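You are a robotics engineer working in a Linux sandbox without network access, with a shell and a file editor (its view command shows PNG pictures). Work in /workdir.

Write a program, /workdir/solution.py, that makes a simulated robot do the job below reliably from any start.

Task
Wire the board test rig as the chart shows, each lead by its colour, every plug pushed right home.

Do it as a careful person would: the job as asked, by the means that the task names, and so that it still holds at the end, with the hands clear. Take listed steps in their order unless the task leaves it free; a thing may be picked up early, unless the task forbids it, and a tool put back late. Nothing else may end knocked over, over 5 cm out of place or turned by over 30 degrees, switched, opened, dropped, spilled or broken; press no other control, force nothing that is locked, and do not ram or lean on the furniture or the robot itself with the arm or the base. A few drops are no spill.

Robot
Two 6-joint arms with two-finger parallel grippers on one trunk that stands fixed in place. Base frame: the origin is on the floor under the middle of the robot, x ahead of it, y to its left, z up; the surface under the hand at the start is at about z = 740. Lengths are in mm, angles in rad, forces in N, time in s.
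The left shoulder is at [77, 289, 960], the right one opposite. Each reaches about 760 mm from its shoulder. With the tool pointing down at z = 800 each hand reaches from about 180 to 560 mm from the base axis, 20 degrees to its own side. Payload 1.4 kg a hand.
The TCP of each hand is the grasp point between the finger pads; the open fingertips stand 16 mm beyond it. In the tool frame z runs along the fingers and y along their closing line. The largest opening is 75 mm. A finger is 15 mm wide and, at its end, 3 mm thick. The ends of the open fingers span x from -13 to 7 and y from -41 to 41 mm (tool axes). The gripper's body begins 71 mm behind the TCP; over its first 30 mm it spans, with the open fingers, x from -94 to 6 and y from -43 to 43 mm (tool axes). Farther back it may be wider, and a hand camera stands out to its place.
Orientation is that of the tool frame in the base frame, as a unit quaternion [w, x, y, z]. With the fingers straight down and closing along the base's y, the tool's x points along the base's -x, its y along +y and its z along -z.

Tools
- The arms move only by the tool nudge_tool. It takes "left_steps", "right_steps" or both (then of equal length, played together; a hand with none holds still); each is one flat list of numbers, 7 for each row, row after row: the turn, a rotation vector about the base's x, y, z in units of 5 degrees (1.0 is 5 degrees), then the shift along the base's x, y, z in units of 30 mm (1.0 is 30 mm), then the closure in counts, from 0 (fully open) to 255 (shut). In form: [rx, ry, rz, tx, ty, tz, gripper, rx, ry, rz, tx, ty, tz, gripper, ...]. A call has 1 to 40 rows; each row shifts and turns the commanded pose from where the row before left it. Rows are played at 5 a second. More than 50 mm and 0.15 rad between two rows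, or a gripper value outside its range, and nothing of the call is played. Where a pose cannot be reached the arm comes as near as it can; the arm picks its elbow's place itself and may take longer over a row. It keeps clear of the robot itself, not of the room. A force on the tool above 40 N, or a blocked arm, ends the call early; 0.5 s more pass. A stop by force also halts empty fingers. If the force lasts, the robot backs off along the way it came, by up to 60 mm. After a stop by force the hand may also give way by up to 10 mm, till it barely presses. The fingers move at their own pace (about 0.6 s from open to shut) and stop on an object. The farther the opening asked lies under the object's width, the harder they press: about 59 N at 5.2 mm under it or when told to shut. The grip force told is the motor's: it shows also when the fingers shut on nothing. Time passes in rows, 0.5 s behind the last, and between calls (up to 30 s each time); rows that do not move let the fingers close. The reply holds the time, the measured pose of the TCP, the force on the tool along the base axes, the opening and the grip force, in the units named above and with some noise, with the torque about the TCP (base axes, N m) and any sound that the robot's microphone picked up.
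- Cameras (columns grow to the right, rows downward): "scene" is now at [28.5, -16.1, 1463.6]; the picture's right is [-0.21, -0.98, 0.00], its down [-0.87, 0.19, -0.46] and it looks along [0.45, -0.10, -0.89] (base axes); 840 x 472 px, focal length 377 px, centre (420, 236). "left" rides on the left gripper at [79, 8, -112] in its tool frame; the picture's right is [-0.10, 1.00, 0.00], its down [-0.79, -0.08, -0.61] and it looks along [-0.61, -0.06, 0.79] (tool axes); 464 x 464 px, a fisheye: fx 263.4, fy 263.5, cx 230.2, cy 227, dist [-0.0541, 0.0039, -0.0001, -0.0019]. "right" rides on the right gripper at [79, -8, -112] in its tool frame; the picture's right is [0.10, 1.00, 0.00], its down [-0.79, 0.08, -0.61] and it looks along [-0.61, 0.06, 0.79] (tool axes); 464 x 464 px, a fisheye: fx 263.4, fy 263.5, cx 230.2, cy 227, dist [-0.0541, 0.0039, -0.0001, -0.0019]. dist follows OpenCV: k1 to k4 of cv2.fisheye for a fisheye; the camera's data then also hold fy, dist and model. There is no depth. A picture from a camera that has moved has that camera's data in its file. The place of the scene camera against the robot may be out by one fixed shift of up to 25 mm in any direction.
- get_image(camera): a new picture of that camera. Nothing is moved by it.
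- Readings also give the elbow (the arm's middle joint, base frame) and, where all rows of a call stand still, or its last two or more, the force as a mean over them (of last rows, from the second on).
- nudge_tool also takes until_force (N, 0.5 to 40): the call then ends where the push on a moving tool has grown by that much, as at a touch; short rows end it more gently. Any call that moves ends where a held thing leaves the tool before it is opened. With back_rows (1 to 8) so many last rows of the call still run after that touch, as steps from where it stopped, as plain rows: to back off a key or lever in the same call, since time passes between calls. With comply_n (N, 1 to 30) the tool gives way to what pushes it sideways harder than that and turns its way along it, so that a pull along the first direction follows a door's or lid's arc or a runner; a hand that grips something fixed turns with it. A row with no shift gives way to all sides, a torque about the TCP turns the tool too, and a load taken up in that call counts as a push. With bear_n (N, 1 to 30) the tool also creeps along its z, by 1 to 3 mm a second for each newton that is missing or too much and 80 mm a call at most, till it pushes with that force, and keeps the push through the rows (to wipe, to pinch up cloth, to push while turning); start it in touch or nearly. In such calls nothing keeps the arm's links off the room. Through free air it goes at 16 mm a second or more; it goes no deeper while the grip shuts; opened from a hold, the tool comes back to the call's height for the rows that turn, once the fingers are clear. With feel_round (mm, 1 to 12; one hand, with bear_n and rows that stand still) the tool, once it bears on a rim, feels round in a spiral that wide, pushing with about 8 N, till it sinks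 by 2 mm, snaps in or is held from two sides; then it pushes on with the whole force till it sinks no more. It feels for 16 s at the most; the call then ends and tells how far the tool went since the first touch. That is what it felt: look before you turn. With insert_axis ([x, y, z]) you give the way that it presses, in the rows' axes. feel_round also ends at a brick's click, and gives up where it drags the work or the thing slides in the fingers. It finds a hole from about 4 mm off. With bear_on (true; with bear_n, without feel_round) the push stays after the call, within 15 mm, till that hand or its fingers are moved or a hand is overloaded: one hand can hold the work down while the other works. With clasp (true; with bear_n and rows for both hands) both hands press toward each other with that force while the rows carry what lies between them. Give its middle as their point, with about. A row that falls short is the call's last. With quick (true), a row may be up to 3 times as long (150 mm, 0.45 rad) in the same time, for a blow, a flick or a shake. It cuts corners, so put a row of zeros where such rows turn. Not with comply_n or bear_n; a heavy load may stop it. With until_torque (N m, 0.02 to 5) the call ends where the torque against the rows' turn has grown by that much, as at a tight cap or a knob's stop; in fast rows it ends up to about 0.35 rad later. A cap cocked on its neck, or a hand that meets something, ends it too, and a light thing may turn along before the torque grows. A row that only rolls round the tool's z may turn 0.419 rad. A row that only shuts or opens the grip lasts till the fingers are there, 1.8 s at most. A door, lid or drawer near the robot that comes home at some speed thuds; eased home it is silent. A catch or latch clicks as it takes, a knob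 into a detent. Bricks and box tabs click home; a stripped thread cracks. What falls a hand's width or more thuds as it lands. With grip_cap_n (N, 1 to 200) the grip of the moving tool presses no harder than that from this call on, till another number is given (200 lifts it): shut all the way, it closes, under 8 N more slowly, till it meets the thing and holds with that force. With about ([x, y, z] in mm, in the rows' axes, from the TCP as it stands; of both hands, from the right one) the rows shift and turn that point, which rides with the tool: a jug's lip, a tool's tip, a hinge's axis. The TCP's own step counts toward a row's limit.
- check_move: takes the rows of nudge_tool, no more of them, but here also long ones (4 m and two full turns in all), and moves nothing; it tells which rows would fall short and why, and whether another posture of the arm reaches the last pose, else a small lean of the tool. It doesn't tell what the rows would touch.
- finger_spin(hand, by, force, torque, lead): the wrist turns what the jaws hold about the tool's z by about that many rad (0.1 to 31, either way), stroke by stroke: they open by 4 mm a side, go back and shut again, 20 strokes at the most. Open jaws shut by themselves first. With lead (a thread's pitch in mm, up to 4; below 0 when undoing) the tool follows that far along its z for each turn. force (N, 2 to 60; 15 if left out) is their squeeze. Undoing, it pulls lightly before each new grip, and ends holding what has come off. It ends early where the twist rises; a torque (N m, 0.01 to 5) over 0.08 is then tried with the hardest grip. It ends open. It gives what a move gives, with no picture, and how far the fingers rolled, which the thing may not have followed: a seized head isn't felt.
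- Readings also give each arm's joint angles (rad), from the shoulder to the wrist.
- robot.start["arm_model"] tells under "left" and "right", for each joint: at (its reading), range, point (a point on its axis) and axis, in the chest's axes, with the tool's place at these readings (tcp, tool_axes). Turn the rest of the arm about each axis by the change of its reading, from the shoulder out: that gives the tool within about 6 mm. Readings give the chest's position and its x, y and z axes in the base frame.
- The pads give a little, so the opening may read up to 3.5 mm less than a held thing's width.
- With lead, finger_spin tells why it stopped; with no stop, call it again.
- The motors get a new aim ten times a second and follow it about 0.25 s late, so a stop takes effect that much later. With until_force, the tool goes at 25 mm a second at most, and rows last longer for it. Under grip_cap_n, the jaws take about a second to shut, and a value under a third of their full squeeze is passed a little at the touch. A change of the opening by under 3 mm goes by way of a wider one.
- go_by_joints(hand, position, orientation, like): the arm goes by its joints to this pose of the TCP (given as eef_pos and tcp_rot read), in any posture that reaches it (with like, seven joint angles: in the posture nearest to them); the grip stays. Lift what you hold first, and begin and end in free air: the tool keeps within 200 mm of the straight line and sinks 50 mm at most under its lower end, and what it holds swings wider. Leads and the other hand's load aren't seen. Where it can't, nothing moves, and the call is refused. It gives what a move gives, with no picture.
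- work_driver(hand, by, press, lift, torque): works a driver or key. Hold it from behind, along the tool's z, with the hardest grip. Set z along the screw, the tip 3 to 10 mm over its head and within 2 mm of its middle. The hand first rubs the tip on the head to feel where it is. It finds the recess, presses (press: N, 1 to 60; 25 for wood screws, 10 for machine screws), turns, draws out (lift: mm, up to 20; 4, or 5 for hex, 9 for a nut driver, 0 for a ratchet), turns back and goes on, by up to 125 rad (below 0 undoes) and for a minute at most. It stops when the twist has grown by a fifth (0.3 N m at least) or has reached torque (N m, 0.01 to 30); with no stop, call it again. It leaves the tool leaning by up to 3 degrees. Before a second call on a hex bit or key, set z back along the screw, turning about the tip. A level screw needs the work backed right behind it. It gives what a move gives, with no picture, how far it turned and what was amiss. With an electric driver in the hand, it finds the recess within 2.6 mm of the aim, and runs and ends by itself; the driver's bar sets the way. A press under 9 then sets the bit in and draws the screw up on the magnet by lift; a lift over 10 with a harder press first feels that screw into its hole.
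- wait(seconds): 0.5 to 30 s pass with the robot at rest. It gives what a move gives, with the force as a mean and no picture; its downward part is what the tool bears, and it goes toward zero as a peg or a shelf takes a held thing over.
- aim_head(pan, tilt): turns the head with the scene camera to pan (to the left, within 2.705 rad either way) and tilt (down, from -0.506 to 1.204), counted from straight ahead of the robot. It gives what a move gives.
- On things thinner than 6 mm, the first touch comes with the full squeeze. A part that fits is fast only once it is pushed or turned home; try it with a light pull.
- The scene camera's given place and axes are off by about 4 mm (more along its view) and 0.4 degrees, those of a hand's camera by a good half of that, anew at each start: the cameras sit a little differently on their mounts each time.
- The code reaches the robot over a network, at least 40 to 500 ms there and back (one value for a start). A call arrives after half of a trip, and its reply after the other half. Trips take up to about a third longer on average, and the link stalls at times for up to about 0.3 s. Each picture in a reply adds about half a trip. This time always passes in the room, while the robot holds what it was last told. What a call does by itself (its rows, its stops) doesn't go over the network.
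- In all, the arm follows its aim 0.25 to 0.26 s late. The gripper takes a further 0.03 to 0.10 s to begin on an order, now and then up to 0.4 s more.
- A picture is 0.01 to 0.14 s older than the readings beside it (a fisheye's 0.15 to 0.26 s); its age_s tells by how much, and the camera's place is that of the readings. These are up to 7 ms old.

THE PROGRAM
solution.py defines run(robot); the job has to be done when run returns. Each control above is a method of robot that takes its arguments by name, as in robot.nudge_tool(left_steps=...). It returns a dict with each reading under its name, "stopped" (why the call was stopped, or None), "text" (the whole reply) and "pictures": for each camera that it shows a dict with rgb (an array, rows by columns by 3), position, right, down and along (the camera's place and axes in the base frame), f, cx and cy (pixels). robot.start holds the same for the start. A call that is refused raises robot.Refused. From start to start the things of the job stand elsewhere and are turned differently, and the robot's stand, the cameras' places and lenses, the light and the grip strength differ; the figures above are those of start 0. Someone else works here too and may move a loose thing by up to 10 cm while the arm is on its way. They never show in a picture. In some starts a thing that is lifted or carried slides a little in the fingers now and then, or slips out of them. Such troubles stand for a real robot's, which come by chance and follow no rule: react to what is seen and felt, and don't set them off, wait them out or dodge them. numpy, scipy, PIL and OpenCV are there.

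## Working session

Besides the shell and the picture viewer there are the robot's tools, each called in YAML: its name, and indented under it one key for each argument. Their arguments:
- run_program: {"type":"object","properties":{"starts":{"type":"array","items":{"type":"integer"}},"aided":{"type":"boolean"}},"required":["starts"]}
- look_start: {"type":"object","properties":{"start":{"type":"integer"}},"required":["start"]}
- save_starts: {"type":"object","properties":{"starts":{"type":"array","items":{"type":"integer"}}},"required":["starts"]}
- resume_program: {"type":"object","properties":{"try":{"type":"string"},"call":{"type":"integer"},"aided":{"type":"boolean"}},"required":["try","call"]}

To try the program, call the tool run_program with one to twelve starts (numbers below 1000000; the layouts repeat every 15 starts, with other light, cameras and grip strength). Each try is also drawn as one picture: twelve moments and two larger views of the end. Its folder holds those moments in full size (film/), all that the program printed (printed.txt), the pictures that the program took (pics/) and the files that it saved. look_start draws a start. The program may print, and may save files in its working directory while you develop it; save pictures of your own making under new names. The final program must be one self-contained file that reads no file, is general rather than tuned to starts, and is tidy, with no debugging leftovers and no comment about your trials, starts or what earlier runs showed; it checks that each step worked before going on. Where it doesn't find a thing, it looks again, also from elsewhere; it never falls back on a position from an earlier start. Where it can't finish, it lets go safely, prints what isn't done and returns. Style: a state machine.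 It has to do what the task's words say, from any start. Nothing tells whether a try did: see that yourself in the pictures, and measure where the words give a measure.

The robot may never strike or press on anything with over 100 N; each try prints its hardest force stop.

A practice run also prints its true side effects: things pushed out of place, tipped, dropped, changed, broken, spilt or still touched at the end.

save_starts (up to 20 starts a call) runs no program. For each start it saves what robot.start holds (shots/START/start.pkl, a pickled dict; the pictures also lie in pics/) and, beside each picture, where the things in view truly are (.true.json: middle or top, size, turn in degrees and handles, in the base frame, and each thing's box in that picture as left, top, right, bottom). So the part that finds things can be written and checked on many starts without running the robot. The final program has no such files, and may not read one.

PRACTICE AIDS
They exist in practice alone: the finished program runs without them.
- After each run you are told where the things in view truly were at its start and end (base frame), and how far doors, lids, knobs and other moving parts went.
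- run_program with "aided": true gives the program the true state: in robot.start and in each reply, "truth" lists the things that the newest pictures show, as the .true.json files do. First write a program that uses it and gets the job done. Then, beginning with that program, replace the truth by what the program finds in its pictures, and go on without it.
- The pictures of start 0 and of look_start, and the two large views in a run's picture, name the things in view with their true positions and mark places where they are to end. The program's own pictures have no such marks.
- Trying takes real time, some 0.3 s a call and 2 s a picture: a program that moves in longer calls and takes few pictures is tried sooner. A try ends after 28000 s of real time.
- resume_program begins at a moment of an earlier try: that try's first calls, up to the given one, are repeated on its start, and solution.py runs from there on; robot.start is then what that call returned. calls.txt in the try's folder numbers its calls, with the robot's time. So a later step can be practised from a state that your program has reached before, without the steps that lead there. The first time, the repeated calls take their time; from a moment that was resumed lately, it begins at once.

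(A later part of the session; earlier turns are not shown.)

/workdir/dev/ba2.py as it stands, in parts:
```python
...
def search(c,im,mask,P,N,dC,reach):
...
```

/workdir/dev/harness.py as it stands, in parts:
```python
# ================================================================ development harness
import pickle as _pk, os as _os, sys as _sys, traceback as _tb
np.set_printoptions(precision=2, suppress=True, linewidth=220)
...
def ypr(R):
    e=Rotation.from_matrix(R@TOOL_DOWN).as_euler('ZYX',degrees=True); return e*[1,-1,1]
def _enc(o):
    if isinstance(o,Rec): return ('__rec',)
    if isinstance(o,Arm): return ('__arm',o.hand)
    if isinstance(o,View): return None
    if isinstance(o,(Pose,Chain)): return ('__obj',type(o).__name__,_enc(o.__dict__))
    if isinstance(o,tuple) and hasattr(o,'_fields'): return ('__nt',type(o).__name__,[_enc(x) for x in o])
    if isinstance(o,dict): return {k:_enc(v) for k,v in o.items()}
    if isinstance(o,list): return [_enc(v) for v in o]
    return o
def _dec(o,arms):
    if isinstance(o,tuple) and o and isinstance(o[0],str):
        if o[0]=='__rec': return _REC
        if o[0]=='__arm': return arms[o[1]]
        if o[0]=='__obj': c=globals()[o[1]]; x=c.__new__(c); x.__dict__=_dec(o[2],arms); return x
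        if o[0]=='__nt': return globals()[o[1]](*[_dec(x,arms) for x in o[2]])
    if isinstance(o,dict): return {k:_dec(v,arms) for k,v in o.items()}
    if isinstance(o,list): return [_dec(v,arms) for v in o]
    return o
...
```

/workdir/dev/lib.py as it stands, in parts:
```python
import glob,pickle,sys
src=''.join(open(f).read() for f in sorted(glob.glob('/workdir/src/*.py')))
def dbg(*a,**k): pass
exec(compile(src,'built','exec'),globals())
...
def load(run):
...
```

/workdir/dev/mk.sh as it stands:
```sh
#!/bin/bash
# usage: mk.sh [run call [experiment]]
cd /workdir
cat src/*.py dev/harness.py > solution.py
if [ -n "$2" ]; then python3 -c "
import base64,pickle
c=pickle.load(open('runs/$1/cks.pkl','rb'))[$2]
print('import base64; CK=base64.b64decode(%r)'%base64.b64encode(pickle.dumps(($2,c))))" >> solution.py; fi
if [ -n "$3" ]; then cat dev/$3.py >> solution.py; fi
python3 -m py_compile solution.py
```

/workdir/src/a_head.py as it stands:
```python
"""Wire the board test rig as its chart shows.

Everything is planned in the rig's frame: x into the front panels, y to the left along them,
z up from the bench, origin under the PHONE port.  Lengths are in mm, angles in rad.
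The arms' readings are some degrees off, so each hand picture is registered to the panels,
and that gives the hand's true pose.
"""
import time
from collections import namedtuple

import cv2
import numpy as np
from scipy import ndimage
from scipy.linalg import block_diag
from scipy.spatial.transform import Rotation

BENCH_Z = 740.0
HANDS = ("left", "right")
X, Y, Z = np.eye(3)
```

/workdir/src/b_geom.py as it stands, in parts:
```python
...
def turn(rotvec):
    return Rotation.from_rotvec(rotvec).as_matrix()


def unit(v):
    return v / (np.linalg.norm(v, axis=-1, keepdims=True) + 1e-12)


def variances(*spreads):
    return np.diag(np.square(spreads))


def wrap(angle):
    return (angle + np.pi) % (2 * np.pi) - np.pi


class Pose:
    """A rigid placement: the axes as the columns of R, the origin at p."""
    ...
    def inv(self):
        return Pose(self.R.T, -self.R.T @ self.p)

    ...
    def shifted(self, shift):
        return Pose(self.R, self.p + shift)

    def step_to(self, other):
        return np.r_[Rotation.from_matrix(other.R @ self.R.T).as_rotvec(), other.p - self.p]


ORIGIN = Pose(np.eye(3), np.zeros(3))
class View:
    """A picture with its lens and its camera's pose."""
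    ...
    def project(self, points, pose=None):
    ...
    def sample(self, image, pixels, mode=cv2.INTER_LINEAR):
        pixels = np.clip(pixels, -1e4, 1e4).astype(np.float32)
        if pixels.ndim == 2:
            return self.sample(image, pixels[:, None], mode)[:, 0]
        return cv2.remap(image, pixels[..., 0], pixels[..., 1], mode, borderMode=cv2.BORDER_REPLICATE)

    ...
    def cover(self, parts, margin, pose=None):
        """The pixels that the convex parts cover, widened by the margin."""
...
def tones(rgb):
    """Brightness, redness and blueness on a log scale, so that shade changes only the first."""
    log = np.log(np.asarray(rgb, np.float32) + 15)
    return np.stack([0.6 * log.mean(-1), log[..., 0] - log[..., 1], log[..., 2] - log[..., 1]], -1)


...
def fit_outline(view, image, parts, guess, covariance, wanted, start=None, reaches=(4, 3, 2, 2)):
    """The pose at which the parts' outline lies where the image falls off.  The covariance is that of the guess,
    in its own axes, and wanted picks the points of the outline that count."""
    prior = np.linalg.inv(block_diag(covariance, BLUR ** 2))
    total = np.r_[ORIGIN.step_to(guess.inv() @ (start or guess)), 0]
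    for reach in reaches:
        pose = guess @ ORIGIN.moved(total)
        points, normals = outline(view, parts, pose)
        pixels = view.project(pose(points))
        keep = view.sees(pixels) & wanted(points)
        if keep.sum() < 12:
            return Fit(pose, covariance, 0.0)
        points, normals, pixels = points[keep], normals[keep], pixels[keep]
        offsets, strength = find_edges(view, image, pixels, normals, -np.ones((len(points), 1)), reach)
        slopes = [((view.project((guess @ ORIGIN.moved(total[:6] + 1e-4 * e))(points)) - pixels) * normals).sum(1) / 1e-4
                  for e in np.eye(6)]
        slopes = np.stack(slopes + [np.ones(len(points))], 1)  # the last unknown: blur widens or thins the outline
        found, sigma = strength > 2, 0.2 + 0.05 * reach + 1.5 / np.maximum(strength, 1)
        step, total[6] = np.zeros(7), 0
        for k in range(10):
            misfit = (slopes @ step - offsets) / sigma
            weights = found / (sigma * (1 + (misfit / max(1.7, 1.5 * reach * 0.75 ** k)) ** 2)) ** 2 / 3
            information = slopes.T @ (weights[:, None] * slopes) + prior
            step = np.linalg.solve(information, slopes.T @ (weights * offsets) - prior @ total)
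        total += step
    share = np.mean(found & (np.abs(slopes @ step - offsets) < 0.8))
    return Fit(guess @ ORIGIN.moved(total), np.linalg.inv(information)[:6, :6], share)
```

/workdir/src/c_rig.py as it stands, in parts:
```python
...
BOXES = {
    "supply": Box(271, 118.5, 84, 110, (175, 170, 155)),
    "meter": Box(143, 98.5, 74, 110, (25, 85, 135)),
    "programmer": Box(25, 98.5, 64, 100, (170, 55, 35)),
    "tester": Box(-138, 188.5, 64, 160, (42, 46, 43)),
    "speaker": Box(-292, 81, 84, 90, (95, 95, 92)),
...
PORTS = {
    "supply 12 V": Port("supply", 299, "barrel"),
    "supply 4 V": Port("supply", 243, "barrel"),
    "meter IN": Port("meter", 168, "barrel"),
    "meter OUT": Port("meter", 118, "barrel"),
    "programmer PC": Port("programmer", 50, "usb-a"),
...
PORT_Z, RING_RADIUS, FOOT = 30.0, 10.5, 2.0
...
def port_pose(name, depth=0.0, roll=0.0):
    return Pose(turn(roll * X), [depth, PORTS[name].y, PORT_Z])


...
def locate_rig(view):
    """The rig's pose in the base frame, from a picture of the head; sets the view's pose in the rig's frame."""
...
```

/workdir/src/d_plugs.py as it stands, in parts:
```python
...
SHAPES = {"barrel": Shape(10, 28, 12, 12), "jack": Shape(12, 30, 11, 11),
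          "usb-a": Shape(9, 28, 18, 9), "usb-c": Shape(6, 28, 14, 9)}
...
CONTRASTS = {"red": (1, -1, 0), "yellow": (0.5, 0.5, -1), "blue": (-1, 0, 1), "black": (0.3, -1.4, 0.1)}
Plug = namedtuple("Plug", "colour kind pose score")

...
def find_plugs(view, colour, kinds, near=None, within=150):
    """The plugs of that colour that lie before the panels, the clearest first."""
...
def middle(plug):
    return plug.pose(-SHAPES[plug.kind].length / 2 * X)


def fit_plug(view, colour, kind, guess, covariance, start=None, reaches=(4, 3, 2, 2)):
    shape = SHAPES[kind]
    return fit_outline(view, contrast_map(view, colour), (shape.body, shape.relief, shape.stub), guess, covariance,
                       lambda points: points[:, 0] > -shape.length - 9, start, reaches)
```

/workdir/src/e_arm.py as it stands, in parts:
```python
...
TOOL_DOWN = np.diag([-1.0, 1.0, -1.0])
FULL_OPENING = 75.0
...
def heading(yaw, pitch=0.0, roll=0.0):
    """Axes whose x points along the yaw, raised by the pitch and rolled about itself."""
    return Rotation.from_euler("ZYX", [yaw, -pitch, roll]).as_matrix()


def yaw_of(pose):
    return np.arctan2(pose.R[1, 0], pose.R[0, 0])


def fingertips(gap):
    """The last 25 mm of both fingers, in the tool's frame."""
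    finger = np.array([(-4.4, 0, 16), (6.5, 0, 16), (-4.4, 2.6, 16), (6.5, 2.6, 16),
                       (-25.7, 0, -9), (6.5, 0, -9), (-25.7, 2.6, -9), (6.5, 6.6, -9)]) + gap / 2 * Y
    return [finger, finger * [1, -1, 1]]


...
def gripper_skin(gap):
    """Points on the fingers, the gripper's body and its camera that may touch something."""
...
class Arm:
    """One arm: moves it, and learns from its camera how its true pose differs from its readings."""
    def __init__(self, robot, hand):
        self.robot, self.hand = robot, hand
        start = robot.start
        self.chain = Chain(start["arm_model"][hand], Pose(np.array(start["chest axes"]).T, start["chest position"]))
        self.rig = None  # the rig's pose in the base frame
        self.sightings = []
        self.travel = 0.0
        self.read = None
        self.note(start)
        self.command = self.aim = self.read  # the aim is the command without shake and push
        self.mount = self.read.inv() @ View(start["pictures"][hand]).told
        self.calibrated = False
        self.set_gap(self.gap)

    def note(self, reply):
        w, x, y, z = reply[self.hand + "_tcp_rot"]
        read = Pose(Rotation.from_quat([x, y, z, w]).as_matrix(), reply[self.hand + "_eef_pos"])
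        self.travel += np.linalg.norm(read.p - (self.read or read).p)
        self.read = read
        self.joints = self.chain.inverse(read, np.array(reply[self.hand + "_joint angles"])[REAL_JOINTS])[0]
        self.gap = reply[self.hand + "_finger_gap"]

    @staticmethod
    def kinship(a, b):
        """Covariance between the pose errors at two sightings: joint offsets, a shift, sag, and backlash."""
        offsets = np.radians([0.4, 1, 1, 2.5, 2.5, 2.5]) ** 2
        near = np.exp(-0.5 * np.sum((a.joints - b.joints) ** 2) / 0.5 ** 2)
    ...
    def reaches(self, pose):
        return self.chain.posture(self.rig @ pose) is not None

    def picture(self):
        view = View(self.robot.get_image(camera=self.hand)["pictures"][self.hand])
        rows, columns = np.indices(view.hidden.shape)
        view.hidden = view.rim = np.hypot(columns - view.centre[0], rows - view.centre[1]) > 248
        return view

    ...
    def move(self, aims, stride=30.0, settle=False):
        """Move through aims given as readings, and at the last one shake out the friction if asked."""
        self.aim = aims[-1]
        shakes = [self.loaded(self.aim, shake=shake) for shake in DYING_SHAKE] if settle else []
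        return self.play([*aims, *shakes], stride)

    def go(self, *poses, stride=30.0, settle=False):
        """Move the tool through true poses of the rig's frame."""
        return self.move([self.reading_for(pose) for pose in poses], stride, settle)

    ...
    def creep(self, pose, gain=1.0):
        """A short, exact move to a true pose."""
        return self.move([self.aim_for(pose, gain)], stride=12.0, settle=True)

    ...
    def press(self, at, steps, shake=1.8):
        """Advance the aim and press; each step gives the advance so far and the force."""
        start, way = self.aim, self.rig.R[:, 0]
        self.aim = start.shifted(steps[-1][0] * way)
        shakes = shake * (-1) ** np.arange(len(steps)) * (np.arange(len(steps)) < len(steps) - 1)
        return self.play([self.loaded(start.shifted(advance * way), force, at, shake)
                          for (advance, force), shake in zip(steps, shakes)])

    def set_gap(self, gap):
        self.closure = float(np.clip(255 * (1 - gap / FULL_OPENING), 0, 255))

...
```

```bash
cd /workdir; sed -i 's/block_diag(covariance, BLUR \*\* 2)/block_diag(covariance, 0.6 ** 2)/' src/b_geom.py
python3 - <<'E'
p='src/d_plugs.py'; s=open(p).read()
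s=s.replace('''Plug = namedtuple("Plug", "colour kind pose score")''','''Plug = namedtuple("Plug", "colour kind pose score covariance", defaults=(1.0, variances(0.02, 0.05, 0.1, 3, 3, 0.8)))''')
s+='''

def track_plug(view, plug):
    """The lying plug with its pose fitted to one more picture; None if it isn't there any more."""
    unsure = plug.covariance + variances(0.003, 0.003, 0.02, 0.5, 0.8, 0.5)
    fit = fit_plug(view, plug.colour, plug.kind, plug.pose, unsure, reaches=(6, 4, 3, 2, 2))
    for found in find_plugs(view, plug.colour, [plug.kind], middle(plug), 22)[:1] if fit.share < 0.75 else ():
        other = fit_plug(view, plug.colour, plug.kind, found.pose, found.covariance)
        if other.share > fit.share + 0.2 and found.pose.R[:, 0] @ plug.pose.R[:, 0] > 0.85:
            fit = other
    dbg("track", fit.pose.p, ypr(fit.pose.R @ TOOL_DOWN), "share", fit.share, view=view, draw=((SHAPES[plug.kind].body, SHAPES[plug.kind].relief), fit.pose))
    return plug._replace(pose=fit.pose, covariance=fit.covariance) if fit.share > 0.35 else None


def port_is_empty(view, port):
    """Whether the lower part of the port's ring shows, which a plug would hide from above."""
    spots = port_pose(port)([[0, y, z] for y, z in ((-2, -6), (2, -6), (0, -7), (-5, 7), (5, 7), (0, 8.5))])
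    shown = tones(view.sample(view.smooth, view.project(spots)))
    dbg("ring", port, np.linalg.norm(shown[:3].mean(0) - shown[3:].mean(0)))
    return np.linalg.norm(shown[:3].mean(0) - shown[3:].mean(0)) < 0.17


def standing_out(view, port, colour):
    """How far the body of the plug in this port stands off the panel; None if its outline isn't clear."""
    kind = PORTS[port].kind
    fits = [fit_plug(view, colour, kind, port_pose(port, -out), variances(0.02, 0.03, 0.03, 4, 0.3, 0.15))
            for out in np.arange(0, SHAPES[kind].pin, 3)]
    fit = max(fits, key=lambda fit: fit.share)
    dbg("seat", port, fit.pose.p - port_pose(port).p, "share", fit.share, view=view, draw=((SHAPES[kind].body, SHAPES[kind].relief), fit.pose))
    return -fit.pose.p[0] if fit.share > 0.5 else None
'''
open(p,'w').write(s)
p='src/e_arm.py'; s=open(p).read()
s=s.replace('''        self.read = None
        self.note(start)''','''        self.read = None
        self.snapped = False
        self.note(start)''')
s=s.replace('''        self.gap = reply[self.hand + "_finger_gap"]
''','''        self.gap = reply[self.hand + "_finger_gap"]
        self.listen(reply)

    def listen(self, reply):
        self.snapped |= "snap" in str(reply.get("heard"))
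''')
s=s.replace('''        view = View(self.robot.get_image(camera=self.hand)["pictures"][self.hand])
''','''        reply = self.robot.get_image(camera=self.hand)
        self.listen(reply)
        view = View(reply["pictures"][self.hand])
''')
open(p,'w').write(s)
E
cat > src/f_job.py <<'E'


# ---------------------------------------------------------------- grasps

WIRING = {
    "red": ("supply 4 V", "meter IN"),
    "yellow": ("tester AUDIO", "speaker IN"),
    "blue": ("programmer PHONE", "tester DATA"),
    "black": ("meter OUT", "tester POWER"),
}
PITCH = np.radians(36)  # leans the gripper back, so that the fingers clear the panels
PADS = 17.0  # from the front of a plug's body back to where the pads grip it
SIDE_ROOM = 8.0  # between each open finger and the plug
PARKS = {"left": Pose(TOOL_DOWN, [200, 400, 1000]), "right": Pose(TOOL_DOWN, [200, -400, 1000])}
Grasp = namedtuple("Grasp", "pitch twist roll pads", defaults=(PITCH, 0.0, 0.0, PADS))
Plan = namedtuple("Plan", "plug port arm grasp direct")
GRASPS = sorted((Grasp(*np.radians([pitch, twist + reverse, roll])) for pitch in (36, 43, 22, 5)
                 for twist in (0, -12, 12, -24, 24, -36, 36) for reverse in (0, 180) for roll in (0, -12, 12, -24, 24)),
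                key=lambda g: abs(g.pitch - PITCH) + np.arcsin(abs(np.sin(g.twist))) + 2 * abs(g.roll) + (g.twist > 2))


def grasp_pose(plug, grasp):
    """The tool's pose for this grasp, with the fingertips just above the plug's underside, and the opening."""
    shape = SHAPES[plug.kind]
    gap = shape.width / abs(np.cos(grasp.twist)) + 2 * SIDE_ROOM + 14 * abs(np.tan(grasp.twist))
    axes = heading(yaw_of(plug.pose), np.arcsin(plug.pose.R[2, 0])) @ heading(grasp.twist, 0, grasp.roll)
    pads = plug.pose(-grasp.pads * X)
    tool = Pose(axes @ heading(0, grasp.pitch) @ TOOL_DOWN, pads + axes @ [-8, 0, 12])
    lowest = tool(np.vstack(fingertips(gap)))[:, 2].min()
    return tool.shifted((pads[2] - shape.height / 2 + 0.8 - lowest) * Z), gap


def usual_hold(kind, pitch=PITCH):
    """Where a plug lies in the tool's frame once the fingers have lined it up."""
    return grasp_pose(Plug(None, kind, ORIGIN), Grasp(pitch))[0].inv()


def clear_of(tool, gap, taken, margin=3.0):
    """Whether the gripper can come down to this pose without touching the boxes or the plugs in these ports."""
    x, y, z = tool(gripper_skin(gap)).T
    for box in BOXES.values():
        if ((x > -margin) & (x < box.depth + margin) & (abs(y - box.y) < box.width / 2 + margin)
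                & (z < box.height + margin)).any():
            return False
    for port in (PORTS[name] for name in taken):
        if ((x > -45) & (abs(y - port.y) < SHAPES[port.kind].width / 2 + 2) & (z < PORT_Z + 8)).any():
            return False
    return True


def port_roll(arm, port, hold):
    """The least roll about the plug's axis with which the arm can put it in; None if it can't."""
    for degrees in (0, -15, 15, -30, 30, -45, 45) if SHAPES[PORTS[port].kind].round else (0,):
        if arm.reaches(port_pose(port, 0, np.radians(degrees)) @ hold.inv()):
            return np.radians(degrees)
    return None


def comes_down_to(arm, tool):
    return arm.reaches(tool) and arm.reaches(tool.shifted(40 * Z))


def plan_grasp(plug, port, arms, taken, pads):
    """The plainest grasp from which a hand can put the plug into its port, else one to move it with."""
    able = {}
    for direct in (True, False):
        for grasp in GRASPS:
            if direct and (grasp.pitch < PITCH or grasp.twist > 2 or abs(grasp.roll) > 0.3):
                continue
            grasp = grasp._replace(pads=pads)
            tool, gap = grasp_pose(plug, grasp)
            for arm in arms if clear_of(tool, gap, taken) else ():
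                if direct and (arm, grasp.pitch) not in able:
                    able[arm, grasp.pitch] = port_roll(arm, port, usual_hold(plug.kind, grasp.pitch)) is not None
                if (not direct or able[arm, grasp.pitch]) and comes_down_to(arm, tool):
                    return Plan(plug, port, arm, grasp, direct)
    return None


def plug_parts(kind, pose):
    shape = SHAPES[kind]
    return [pose(part) for part in (shape.body, shape.relief, shape.stub)]


def in_row(first, last, count):
    """Steps for Arm.press that lead evenly from one advance and force to another."""
    return list(np.linspace(first, last, count + 1)[1:])


def best_aim(misses):
    """Where, sideways and up, the hole most likely is for a pin that has met the panel at these places."""
    places = np.mgrid[-4:4.1:0.5, -5:5.1:0.5].reshape(2, -1).T
    chance = np.exp(-0.5 * np.sum((places / [1.0, 1.5]) ** 2, 1))
    for miss in misses:
        chance *= 1 - 0.9 * np.exp(-(np.linalg.norm(places - miss, axis=1) / 1.5) ** 4)
    return places[chance.argmax()]


# ---------------------------------------------------------------- the job

HOVER = 7.0  # between the pin and the panel while it is aimed
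TOUCH_FORCE, PUSH_FORCES = 7.5, (13.0, 17.0, 22.0)
HOME = 2.0  # a plug that has snapped in stands off the panel by less than this
ROUNDS_A_LEAD, MISSES_A_GRASP, REGRIPS_A_PORT = 14, 8, 3
PAD_PLACES = (PADS, PADS, PADS + 5, PADS - 5)  # tried in turn where a grasp fails


class Job:
    """The state machine.  Each state is a method that checks its own result and returns the next state."""

    def __init__(self, robot):
        self.robot = robot
        self.arms = [Arm(robot, hand) for hand in HANDS]
        self.rig = None
        self.wiring = dict(WIRING)
        self.taken = {}  # port: colour of the plug in it
        self.home = set()  # the taken ports whose plug is right home
        self.inspected = set()
        self.rounds, self.regrips, self.failed_grasps = Counter(), Counter(), Counter()
        self.colour = self.plan = None
        self.hold = None  # the held plug's pose in the tool's frame
        self.roll, self.hover, self.misses, self.drift = 0.0, None, [], np.zeros(2)

    def run(self):
        state, troubles = self.find_rig, 0
        while state:
            dbg("state", state.__name__, job=self)
            try:
                state = state()
            except (self.robot.Refused, np.linalg.LinAlgError) as trouble:
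                troubles += 1
                print(f"Trouble in {state.__name__}: {trouble}")
                state = None if troubles > 6 else self.lay_down if self.hold else self.next_lead
        missing = [f"{colour} lead in {port}" for colour, ports in self.wiring.items()
                   for port in ports if port not in self.home]
        print("Not done: " + ", ".join(missing) if missing else "All leads are plugged in and home.")

    # -- helpers

    @property
    def arm(self):
        return self.plan.arm

    @property
    def shape(self):
        return SHAPES[self.plan.plug.kind]

    @property
    def held(self):
        """The held plug's pose in the rig's frame."""
        return self.arm.pose @ self.hold

    @property
    def tip(self):
        """The tip of the held plug's pin, from the middle of its port."""
        return self.held(self.shape.pin * X) - port_pose(self.plan.port).p

    def open_ports(self, colour):
        return [port for port in self.wiring[colour] if port not in self.taken]

    def plugged_parts(self, but=None):
        return [part for port in self.taken if port != but for part in plug_parts(PORTS[port].kind, port_pose(port))]

    def nearer_first(self, point):
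        return self.arms if self.rig(point)[1] > 0 else self.arms[::-1]

    def look(self, arm=None):
        parts = self.plugged_parts()
        if self.hold:
            parts += plug_parts(self.plan.plug.kind, self.held)
        return (arm or self.arm).look(parts)

    def rise(self, arm):
        if self.rig and arm.pose.p[2] < 100:
            arm.go(arm.pose.shifted([-8, 0, 120 - arm.pose.p[2]]), stride=20)

    def park(self, but=None):
        for arm in self.arms:
            if arm is not but and np.linalg.norm(arm.read.p - PARKS[arm.hand].p) > 30:
                self.rise(arm)
                arm.set_gap(FULL_OPENING)
                arm.move([PARKS[arm.hand]], stride=40)

    def head_view(self):
        view = View(self.robot.get_image(camera="scene")["pictures"]["scene"])
        return view, locate_rig(view)

    def view_from_above(self, arm, place, yaw=0.0):
        """Bring the open hand to where its camera overlooks this place on the bench."""
        for back, pitch, share in ((45, 22, 1), (45, 22, 0.5), (20, 30, 0), (70, 30, 0), (110, 36, 0), (0, 15, 0)):
            axes = heading(share * np.clip(yaw, -0.6, 0.6), np.radians(pitch))
            pose = Pose(axes @ TOOL_DOWN, np.r_[place[:2] - back * unit(axes[:2, 0]), 120])
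            if arm.reaches(pose):
                self.park(but=arm)
                self.rise(arm)
                arm.set_gap(FULL_OPENING)
                return not arm.go(pose, stride=40)
        return False

    def lying_plugs(self, view, near=None):
        view.hidden = view.hidden | view.cover(self.plugged_parts(), 2)
        ports = self.open_ports(self.colour)
        kinds = sorted({PORTS[port].kind for port in ports})
        plugs = find_plugs(view, self.colour, kinds, near, 180)[:len(ports)]
        dbg("plugs", self.colour, *[f"[{p.kind} {p.pose.p[:2].round()} {np.degrees(yaw_of(p.pose)):.0f} {p.score:.2f}]" for p in plugs], view=view, draw=[((SHAPES[p.kind].body,), p.pose) for p in plugs])
        return plugs

    def choose(self, plugs):
        """Match the plugs with the open ports, left with left, and plan for the first that can be grasped."""
        ports = self.open_ports(self.colour)
        if len(plugs) == 2:
            way = plugs[0].pose.R[:, 1] + plugs[1].pose.R[:, 1]
            plugs = sorted(plugs, key=lambda plug: -middle(plug) @ way)
        kinds, wanted = [plug.kind for plug in plugs], [PORTS[port].kind for port in ports]
        if kinds == wanted[::-1] != wanted or len(plugs) == 1 and kinds[0] != wanted[0]:
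            ports = ports[::-1]
        plans = []
        for plug, port in sorted(zip(plugs, ports), key=lambda pair: self.failed_grasps[pair[1]] // 2):
            arms = self.nearer_first((middle(plug) + 2 * port_pose(port).p) / 3)
            pads = PAD_PLACES[self.failed_grasps[port] % len(PAD_PLACES)]
            plans.append(plan_grasp(plug._replace(kind=PORTS[port].kind), port, arms, self.taken, pads))
            if plans[-1] and plans[-1].direct:
                return plans[-1]
        return next(filter(None, plans), None)

    def grips(self, kind):
        return -3.2 < self.arm.gap - SHAPES[kind].width < 0.3

    def fit_hold(self, view, spreads):
        """Fit the plug in the fingers anew, and search wider if it seems to have slid.  Gives the share that fits."""
        arm, kind, pose = self.arm, self.plan.plug.kind, view.pose
        view.pose, view.hidden = arm.mount, view.rim
        if self.colour == "black":
            view.hidden = view.rim | view.cover(fingertips(arm.gap), 1)
        fit = fit_plug(view, self.colour, kind, self.hold, variances(*spreads))
        wide = variances(0.01, 0.15, 0.02, 3, 0.4, 3)
        starts = [self.hold @ Pose(turn(pitch * Y), up * Z) for pitch in (0, -0.2, 0.2) for up in (0, -3, 3)]
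        slid = max((fit_plug(view, self.colour, kind, self.hold, wide, start) for start in starts), key=lambda f: f.share)
        dbg("hold", ORIGIN.step_to(self.hold.inv() @ fit.pose) * [57, 57, 57, 1, 1, 1], fit.share, "wide", (ORIGIN.step_to(self.hold.inv() @ slid.pose) * [57, 57, 57, 1, 1, 1])[[1, 3, 5]], slid.share, view=view, draw=((self.shape.body, self.shape.relief), slid.pose if slid.share > max(0.5, fit.share + 0.15) else fit.pose))
        if slid.share > max(0.5, fit.share + 0.15):
            fit = slid
        if fit.share > 0.4:
            self.hold = fit.pose
        view.pose = pose
        return fit.share

    def let_go(self):
        """Open the fingers a little and lift them off the plug."""
        arm = self.arm
        self.hold = None
        arm.grip(self.shape.width + 2 * SIDE_ROOM)
        arm.go(arm.pose.shifted([-3, 0, 20]), arm.pose.shifted([-10, 0, 50]), stride=10)

    def give_up_grasp(self):
        self.failed_grasps[self.plan.port] += 1
        self.let_go()
        return self.next_lead

    def judge_seat(self, arm, port, snapped):
        """Look at a port from just above it, and note whether it has its plug and whether that is home."""
        view = self.look(arm)
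        self.home.discard(port)
        if view.registered and port_is_empty(view, port):
            del self.taken[port]
            return None
        view.hidden = view.hidden | view.cover(self.plugged_parts(but=port), 1)
        out = standing_out(view, port, self.taken[port]) if view.registered else None
        if snapped and (out is None or out < HOME) or out is not None and out < 0 and self.regrips[port]:
            self.home.add(port)
        return out

    # -- states

    def find_rig(self):
        self.park()
        pan, tilt = self.robot.start["head pan, tilt"]
        for aside, up in ((0, 0), (0.4, 0.1), (-0.4, 0.1), (0.9, 0.1), (-0.9, 0.1), (0, 0.3)):
            if aside or up:
                self.robot.aim_head(pan=pan + aside, tilt=tilt - up)
            self.rig = self.head_view()[1]
            if self.rig:
                for arm in self.arms:
                    arm.rig = self.rig
                return self.next_lead
        return self.finish

    def next_lead(self):
        for colour in self.wiring:
            if self.open_ports(colour) and self.rounds[colour] < ROUNDS_A_LEAD:
                self.colour = colour
                self.rounds[colour] += 1
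                self.inspected.clear()
                return self.survey
        return self.inspect

    def survey(self):
        """Find the lead from the head, with the arms out of the way."""
        self.park()
        view, found = self.head_view()
        self.plan = self.choose(self.lying_plugs(view)) if found else None
        return self.calibrate if self.plan else self.scan

    def scan(self):
        """Look for the lead with the hands, all round its port."""
        y = PORTS[self.open_ports(self.colour)[0]].y
        for place in np.array([(-60, y, 0), (-170, y, 0), (-90, y - 160, 0), (-90, y + 160, 0)], float):
            arm = next((arm for arm in self.nearer_first(place) if self.view_from_above(arm, place)), None)
            self.plan = self.choose(self.lying_plugs(self.look(arm))) if arm else None
            if self.plan:
                return self.calibrate
        return self.next_lead

    def calibrate(self):
        """Before a hand's first grasp, find its camera's place on it."""
        arm, y = self.arm, middle(self.plan.plug)[1]
        for place in ((-130, y), (-150, y - 30), (-110, y + 30), (-150, y + 50)):
            if not arm.calibrated and self.view_from_above(arm, np.array(place)):
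                arm.calibrate()
        return self.sight

    def sight(self):
        """Find the plug again from the hand; it may have been moved meanwhile."""
        for _ in range(3):
            arm, before = self.arm, self.plan.plug
            self.view_from_above(arm, middle(before), yaw_of(before.pose))
            view = self.look()
            plan = self.choose(self.lying_plugs(view, middle(before))) if view.registered else None
            if plan is None:
                return self.scan_again()
            self.plan = plan
            if plan.arm is not arm and not plan.arm.calibrated:
                return self.calibrate
            if plan.arm is arm and np.linalg.norm(middle(plan.plug) - middle(before)) < 70:
                self.plan = plan._replace(plug=track_plug(view, plan.plug) or plan.plug)
                return self.straddle
        return self.next_lead

    def scan_again(self):
        self.rounds[self.colour] += 1
        return self.scan if self.rounds[self.colour] % 4 == 0 and self.rounds[self.colour] < ROUNDS_A_LEAD else self.next_lead

    def straddle(self):
        """Lower the open fingers to either side of the plug, following it in the pictures."""
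        arm, plug, grasp = self.arm, self.plan.plug, self.plan.grasp
        dbg("plan", arm.hand, self.plan.port, np.degrees(grasp[:3]), grasp.pads, self.plan.direct)
        tool, gap = grasp_pose(plug, grasp)
        arm.set_gap(gap)
        arm.go(tool.shifted([-6, 0, 85]), tool.shifted(24 * Z), stride=20)
        narrow = self.failed_grasps[self.plan.port] > 0
        for _ in range(4):
            plug = track_plug(self.look(), plug)
            if plug is None:
                return self.give_up_grasp()
            tool = grasp_pose(plug, grasp)[0]
            arm.creep(tool.shifted(16 * Z))
            self.look()
            if narrow:  # slide down the plug's sides, to keep off a lead that runs beside it
                arm.creep(tool.shifted((self.shape.height - 4.5) * Z))
                arm.grip(gap - 2 * SIDE_ROOM + 2.5)
                self.look()
            arm.creep(tool)
            plug = track_plug(self.look(), plug)
            if plug is None:
                return self.give_up_grasp()
            along, aside, up = (arm.pose.p - grasp_pose(plug, grasp)[0].p) @ heading(yaw_of(plug.pose))
            dbg("down", along, aside, up, narrow)
            self.plan = self.plan._replace(plug=plug)
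            if abs(along) < 3 and abs(aside) < 4 and up < 2.2:
                break
            narrow = up >= 2.2 and not narrow
            arm.set_gap(gap)
            arm.go(arm.pose.shifted(20 * Z), stride=10)
        else:
            return self.give_up_grasp()
        return self.grip

    def grip(self):
        """Shut the fingers; the opening tells which plug they hold."""
        arm, plug = self.arm, self.plan.plug
        lying = arm.pose.inv() @ plug.pose
        arm.grip(0)
        dbg("gap", arm.gap)
        ports = [port for port in (self.plan.port, *self.open_ports(self.colour)) if self.grips(PORTS[port].kind)]
        if not ports:
            return self.give_up_grasp()
        self.plan = self.plan._replace(port=ports[0], plug=plug._replace(kind=PORTS[ports[0]].kind))
        along, across, pads = unit(lying.R[:, 0] * [1, 0, 1]), Y * np.sign(lying.R[1, 1]), self.plan.grasp.pads
        self.hold = Pose(np.stack([along, across, np.cross(along, across)], 1), lying(-pads * X) * [1, 0, 1] + pads * along)
        self.fit_hold(self.look(), (0.01, 0.02, 0.03, 1.5, 0.5, 0.5))
        arm.go(arm.pose.shifted(15 * Z), stride=8)
        if not self.grips(self.plan.plug.kind):
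            return self.give_up_grasp()
        self.fit_hold(self.look(), (0.01, 0.02, 0.01, 0.5, 0.3, 0.5))
        return self.carry if self.plan.direct else self.lay_down

    def carry(self):
        """Take the plug, over those that are in already, to just before its port."""
        arm, port, start = self.arm, self.plan.port, self.held
        self.roll = port_roll(arm, port, self.hold)
        if self.roll is None:
            return self.lay_down
        before = port_pose(port, -self.shape.pin - 2 * HOVER, self.roll)
        raised = Pose(start.R, [min(start.p[0], -self.shape.pin - 25), start.p[1], 56])
        arm.go(*(pose @ self.hold.inv() for pose in (raised, before.shifted([-10, 0, 26]), before)), stride=14)
        self.misses, self.drift = [], np.zeros(2)
        return self.aim

    def aim(self):
        """Line the pin up with the hole."""
        arm, port, pin = self.arm, self.plan.port, self.shape.pin
        if not self.grips(self.plan.plug.kind):
            return self.give_up_grasp()
        self.fit_hold(self.look(), (0.01, 0.02, 0.01, 0.5, 0.3, 0.5))
        entered = port_pose(port, 4 - pin, self.roll) @ self.hold.inv()
        if len(self.misses) >= MISSES_A_GRASP or not (clear_of(entered, arm.gap, (), 0) and arm.reaches(entered)):
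            return self.lay_down
        goal = port_pose(port, -pin - HOVER, self.roll).shifted(np.r_[0, best_aim(self.misses) - self.drift])
        for gain in (1, 0.8, 0.7, 0.7, 0.7):
            arm.creep(goal @ self.hold.inv(), gain)
            seen = self.look().registered
            off = self.held(pin * X) - goal(pin * X)
            if not self.grips(self.plan.plug.kind):
                return self.give_up_grasp()
            if seen and np.abs(off[1:]).max() < 0.8 and abs(off[0]) < 2.5:
                break
        dbg("off", off, gain)
        self.hover = arm.aim = arm.aim.shifted(self.rig.R @ (off * [0, -0.6, -0.6]))
        return self.touch

    def touch(self):
        """Go forward and press lightly; the pin enters the hole or meets the panel beside it."""
        arm, way = self.arm, 1.5 - self.tip[0]
        arm.snapped = False
        steps = in_row((0, 0), (way, 0), 10) + in_row((way, 0), (way + 1.5, 3.5), 7)
        arm.press(self.hold(self.shape.pin * X), steps + in_row(steps[-1], (way + 1.5, TOUCH_FORCE), 6))
        self.look()
        tip = self.tip
        dbg("tip", tip, "aim", best_aim(self.misses))
        if not self.grips(self.plan.plug.kind):
            return self.give_up_grasp()
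        if arm.snapped or tip[0] > 2 or tip[0] > 0.5 and np.linalg.norm(tip[1:]) < 1.3:
            return self.push
        return self.back_off

    def back_off(self):
        """After a miss, draw back, and allow for how the arm strayed on its way in."""
        tip = self.tip
        self.drift += 0.6 * np.clip(tip[1:] - best_aim(self.misses), -3, 3)
        self.misses.append(tip[1:])
        self.arm.move([self.arm.aim, self.hover], stride=12)
        return self.aim

    def push(self):
        """Push harder and harder until the plug snaps in."""
        arm, tip, before = self.arm, self.hold(self.shape.pin * X), TOUCH_FORCE
        for force in PUSH_FORCES:
            if arm.snapped:
                break
            depth, way = self.tip[0], 0.7 * max(-self.held.p[0], 0)
            arm.aim = Pose(arm.aim.R, arm.read(tip) - arm.aim.R @ tip)
            arm.press(tip, in_row((0, before), (way, force), 7) + [(way, force)] * 2)
            before = force
            self.look()
            dbg("pushed", force, self.tip, arm.snapped)
            if not arm.snapped and self.plan.port not in self.taken and self.tip[0] < min(depth + 0.5, 2.5):
                return self.back_off
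        return self.release

    def release(self):
        """Let go of the plug in its port and see how it sits."""
        arm, port = self.arm, self.plan.port
        out = -self.held.p[0]
        arm.move([arm.read], stride=20)
        self.taken[port] = self.colour
        self.let_go()
        seen = self.judge_seat(arm, port, arm.snapped)
        return self.after_seat(arm, port, out if seen is None else seen)

    def after_seat(self, arm, port, out):
        if port in self.home or port not in self.taken or self.regrips[port] >= REGRIPS_A_PORT:
            return self.next_lead
        self.regrips[port] += 1
        self.colour, kind = self.taken[port], PORTS[port].kind
        plug = Plug(self.colour, kind, port_pose(port, -np.clip(out, 0, SHAPES[kind].pin)))
        self.plan = Plan(plug, port, arm, Grasp(roll=port_roll(arm, port, usual_hold(kind)) or 0.0, pads=PADS + 3), True)
        return self.regrip

    def regrip(self):
        """Take a plug that stands in its port farther back, to push it right home."""
        arm, plug = self.arm, self.plan.plug
        tool, gap = grasp_pose(plug, self.plan.grasp)
        arm.set_gap(gap)
        arm.go(tool.shifted([-6, 0, 24]), stride=12)
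        for shift in ([-4, 0, 16], [-1, 0, 0], [0, 0, 0]):
            self.look()
            arm.creep(tool.shifted(shift))
        self.look()
        self.hold = arm.pose.inv() @ plug.pose
        arm.grip(0)
        arm.snapped = False
        dbg("regrip gap", arm.gap)
        return self.push if self.grips(plug.kind) else self.release

    def lay_down(self):
        """Put the plug on the bench, turned towards its port, where a hand can take it for plugging."""
        arm, plug, port, start = self.arm, self.plan.plug, self.plan.port, self.held
        pluggers = [other for other in self.arms if port_roll(other, port, usual_hold(plug.kind)) is not None]
        y, turned = PORTS[port].y, yaw_of(start)
        spots = [(x, y + aside, yaw) for x in (-80, -120, -170) for aside in (0, -30, 30, -70, 70, -130, 130)
                 for yaw in np.radians(np.arange(-120, 121, 30)) if abs(wrap(yaw - turned)) < 2.2]
        spots.sort(key=lambda spot: np.hypot(spot[0] + 80, spot[1] - y) + 100 * abs(spot[2]))
        goal = Pose(start.R, [min(start.p[0], -50), start.p[1], self.shape.height / 2])
        for lying in (self.shape.lying(*spot) for spot in spots):
            tool, next_tool = lying @ self.hold.inv(), grasp_pose(plug._replace(pose=lying), Grasp())[0]
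            if (clear_of(tool, 2 * SIDE_ROOM + self.shape.width, self.taken) and comes_down_to(arm, tool)
                    and any(comes_down_to(other, next_tool) for other in pluggers)):
                goal = lying
                break
        dbg("lay", goal.p, np.degrees(yaw_of(goal)))
        raised = Pose(start.R, [min(start.p[0], -self.shape.pin - 25), start.p[1], 56])
        arm.go(*(pose @ self.hold.inv() for pose in (raised, goal.shifted(50 * Z), goal.shifted(16 * Z))), stride=14)
        self.look()
        arm.creep(goal.shifted(Z) @ self.hold.inv())
        self.let_go()
        return self.next_lead

    def inspect(self):
        """At the end, look at each plug once more."""
        for port in sorted(set(self.taken) - self.inspected, key=lambda port: -PORTS[port].y):
            self.inspected.add(port)
            hold = usual_hold(PORTS[port].kind)
            for arm in self.nearer_first(port_pose(port).p):
                roll = port_roll(arm, port, hold)
                if roll is not None:
                    self.park(but=arm)
                    above = (port_pose(port, 0, roll) @ hold.inv()).shifted([-15, 0, 55])
                    arm.set_gap(FULL_OPENING / 2)
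                    arm.go(above.shifted([-10, 0, 25]), above, stride=35)
                    out = self.judge_seat(arm, port, port in self.home)
                    if port not in self.home:
                        return self.after_seat(arm, port, out or 0.0)
                    break
        return self.finish

    def finish(self):
        self.park()
        return None


def run(robot):
    Job(robot).run()
E
sed -i 's/from collections import namedtuple/from collections import Counter, namedtuple/; /^import time$/d' src/a_head.py
sed -i 's/^import pickle as _pk, os as _os/import time, pickle as _pk, os as _os/; s/    if isinstance(o,dict): return {k:_enc(v) for k,v in o.items()}/    if isinstance(o,Counter): return o.copy()\n    if isinstance(o,set): return set(o)\n    if isinstance(o,np.ndarray): return o.copy()\n&/; s/    if isinstance(o,dict): return {k:_dec(v,arms) for k,v in o.items()}/    if isinstance(o,Counter): return o\n&/' dev/harness.py
sed -i 's/^import glob,pickle,sys/import glob,pickle,sys,time/' dev/lib.py; echo "def ypr(R): return Rotation.from_matrix(R@TOOL_DOWN).as_euler('ZYX',degrees=True)*[1,-1,1]" >> dev/lib.py; sed -i 's/^def dbg(\*a,\*\*k): pass/def dbg(*a,**k):\n    if VERBOSE: print(*a)\nVERBOSE=False/' dev/lib.py
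dev/mk.sh; cd dev; python3 - <<'E'
import lib
from lib import *
V,L=load('013_start0'); lib.VERBOSE=True
for n,ports in ((36,['supply 4 V','meter IN']),(69,['meter IN','meter OUT']),(104,['tester AUDIO','tester MIC']),(135,['speaker IN']),(172,['programmer PHONE','programmer PC','tester POWER']),(682,['meter OUT']),(781,['tester POWER','tester DATA']),(8,['supply 4 V']),(76,['speaker IN'])):
    for p in ports: port_is_empty(V[n],p)
E
```

```text
ring supply 4 V 0.9786816
ring meter IN 0.07161209
ring meter IN 1.0633205
ring meter OUT 0.070805185
ring tester AUDIO 1.25691
ring tester MIC 0.09078554
ring speaker IN 1.2538533
ring programmer PHONE 0.63124925
ring programmer PC 0.051342312
ring tester POWER 0.09097451
ring meter OUT 0.5603223
ring tester POWER 0.5864618
ring tester DATA 0.053038944
ring supply 4 V 0.10884493
ring speaker IN 0.06949132
```

```bash
cd /workdir; sed -i 's/shown\[3:\].mean(0)) < 0.17/shown[3:].mean(0)) < 0.28/' src/d_plugs.py; dev/mk.sh
cat > dev/sum.py <<'E'
import sys,glob,re
# one compact line a run: the path through the states with the remarkable events
for d in sorted(sum((glob.glob(f'/workdir/runs/{a}*') for a in sys.argv[1:]),[]),key=lambda d:(d.split('/')[-1][:3],int(d.split('start')[-1]))):
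    try: L=open(d+'/dbg.txt').read().split('\n')
    except FileNotFoundError: continue
    out=[]; downs=0
    for l in L:
        w=l.split()
        if len(w)<3 or not w[0].isdigit(): continue
        n,t,k=w[:3]
        if k=='plan':
            g=re.search(r'\[(.*)\]',l).group(1).split(); g=[round(float(x)) for x in g]
            out.append(f"| {n} {w[3][0].upper()}:{w[5] if w[5]!='4' else '4V'}{'' if g==[36,0,0] else g}{'' if w[-1]=='True' else ' INDIRECT'}".replace(', ',',')); downs=0
        elif k=='down':
            downs+=1
            if downs>1: out.append('d')
        elif k=='gap' and not any(-3.2<float(w[3])-x<.3 for x in (11,12,14,18)): out.append('GAP'+w[3])
        elif k=='state' and w[3] in('back_off',): out.append('m')
        elif k=='state' and w[3] in('lay_down','regrip','scan'): out.append(w[3].upper()+'@'+n)
        elif k=='TEXT': out.append('*' if 'snap' in l else l[l.find('['):][:50]+'@'+n)
        elif k=='UNREGISTERED': out.append('U')
        elif k=='STOPPED' and 'blocked' not in l: out.append('STOP@'+n+':'+l[l.find('):')+2:][:40])
        elif k=='CRASH': out.append('CRASH@'+n)
        elif k=='hold':
            m=re.search(r'\] ([\d.]+) wide \[(.*)\] ([\d.]+)',l)
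            if m and float(m[3])>max(.5,float(m[1])+.15): out.append('slid@'+n)
        elif k=='ring' and float(w[-1])<.35: out.append('EMPTY@'+n)
        elif k=='calibrate' and float(w[-1])<.72: out.append('cal?')
        elif k=='cpu': out.append(f'|| {n} calls {t}s')
    print(d.split('/')[-1],' '.join(out))
E
```

```text
(no output)
```

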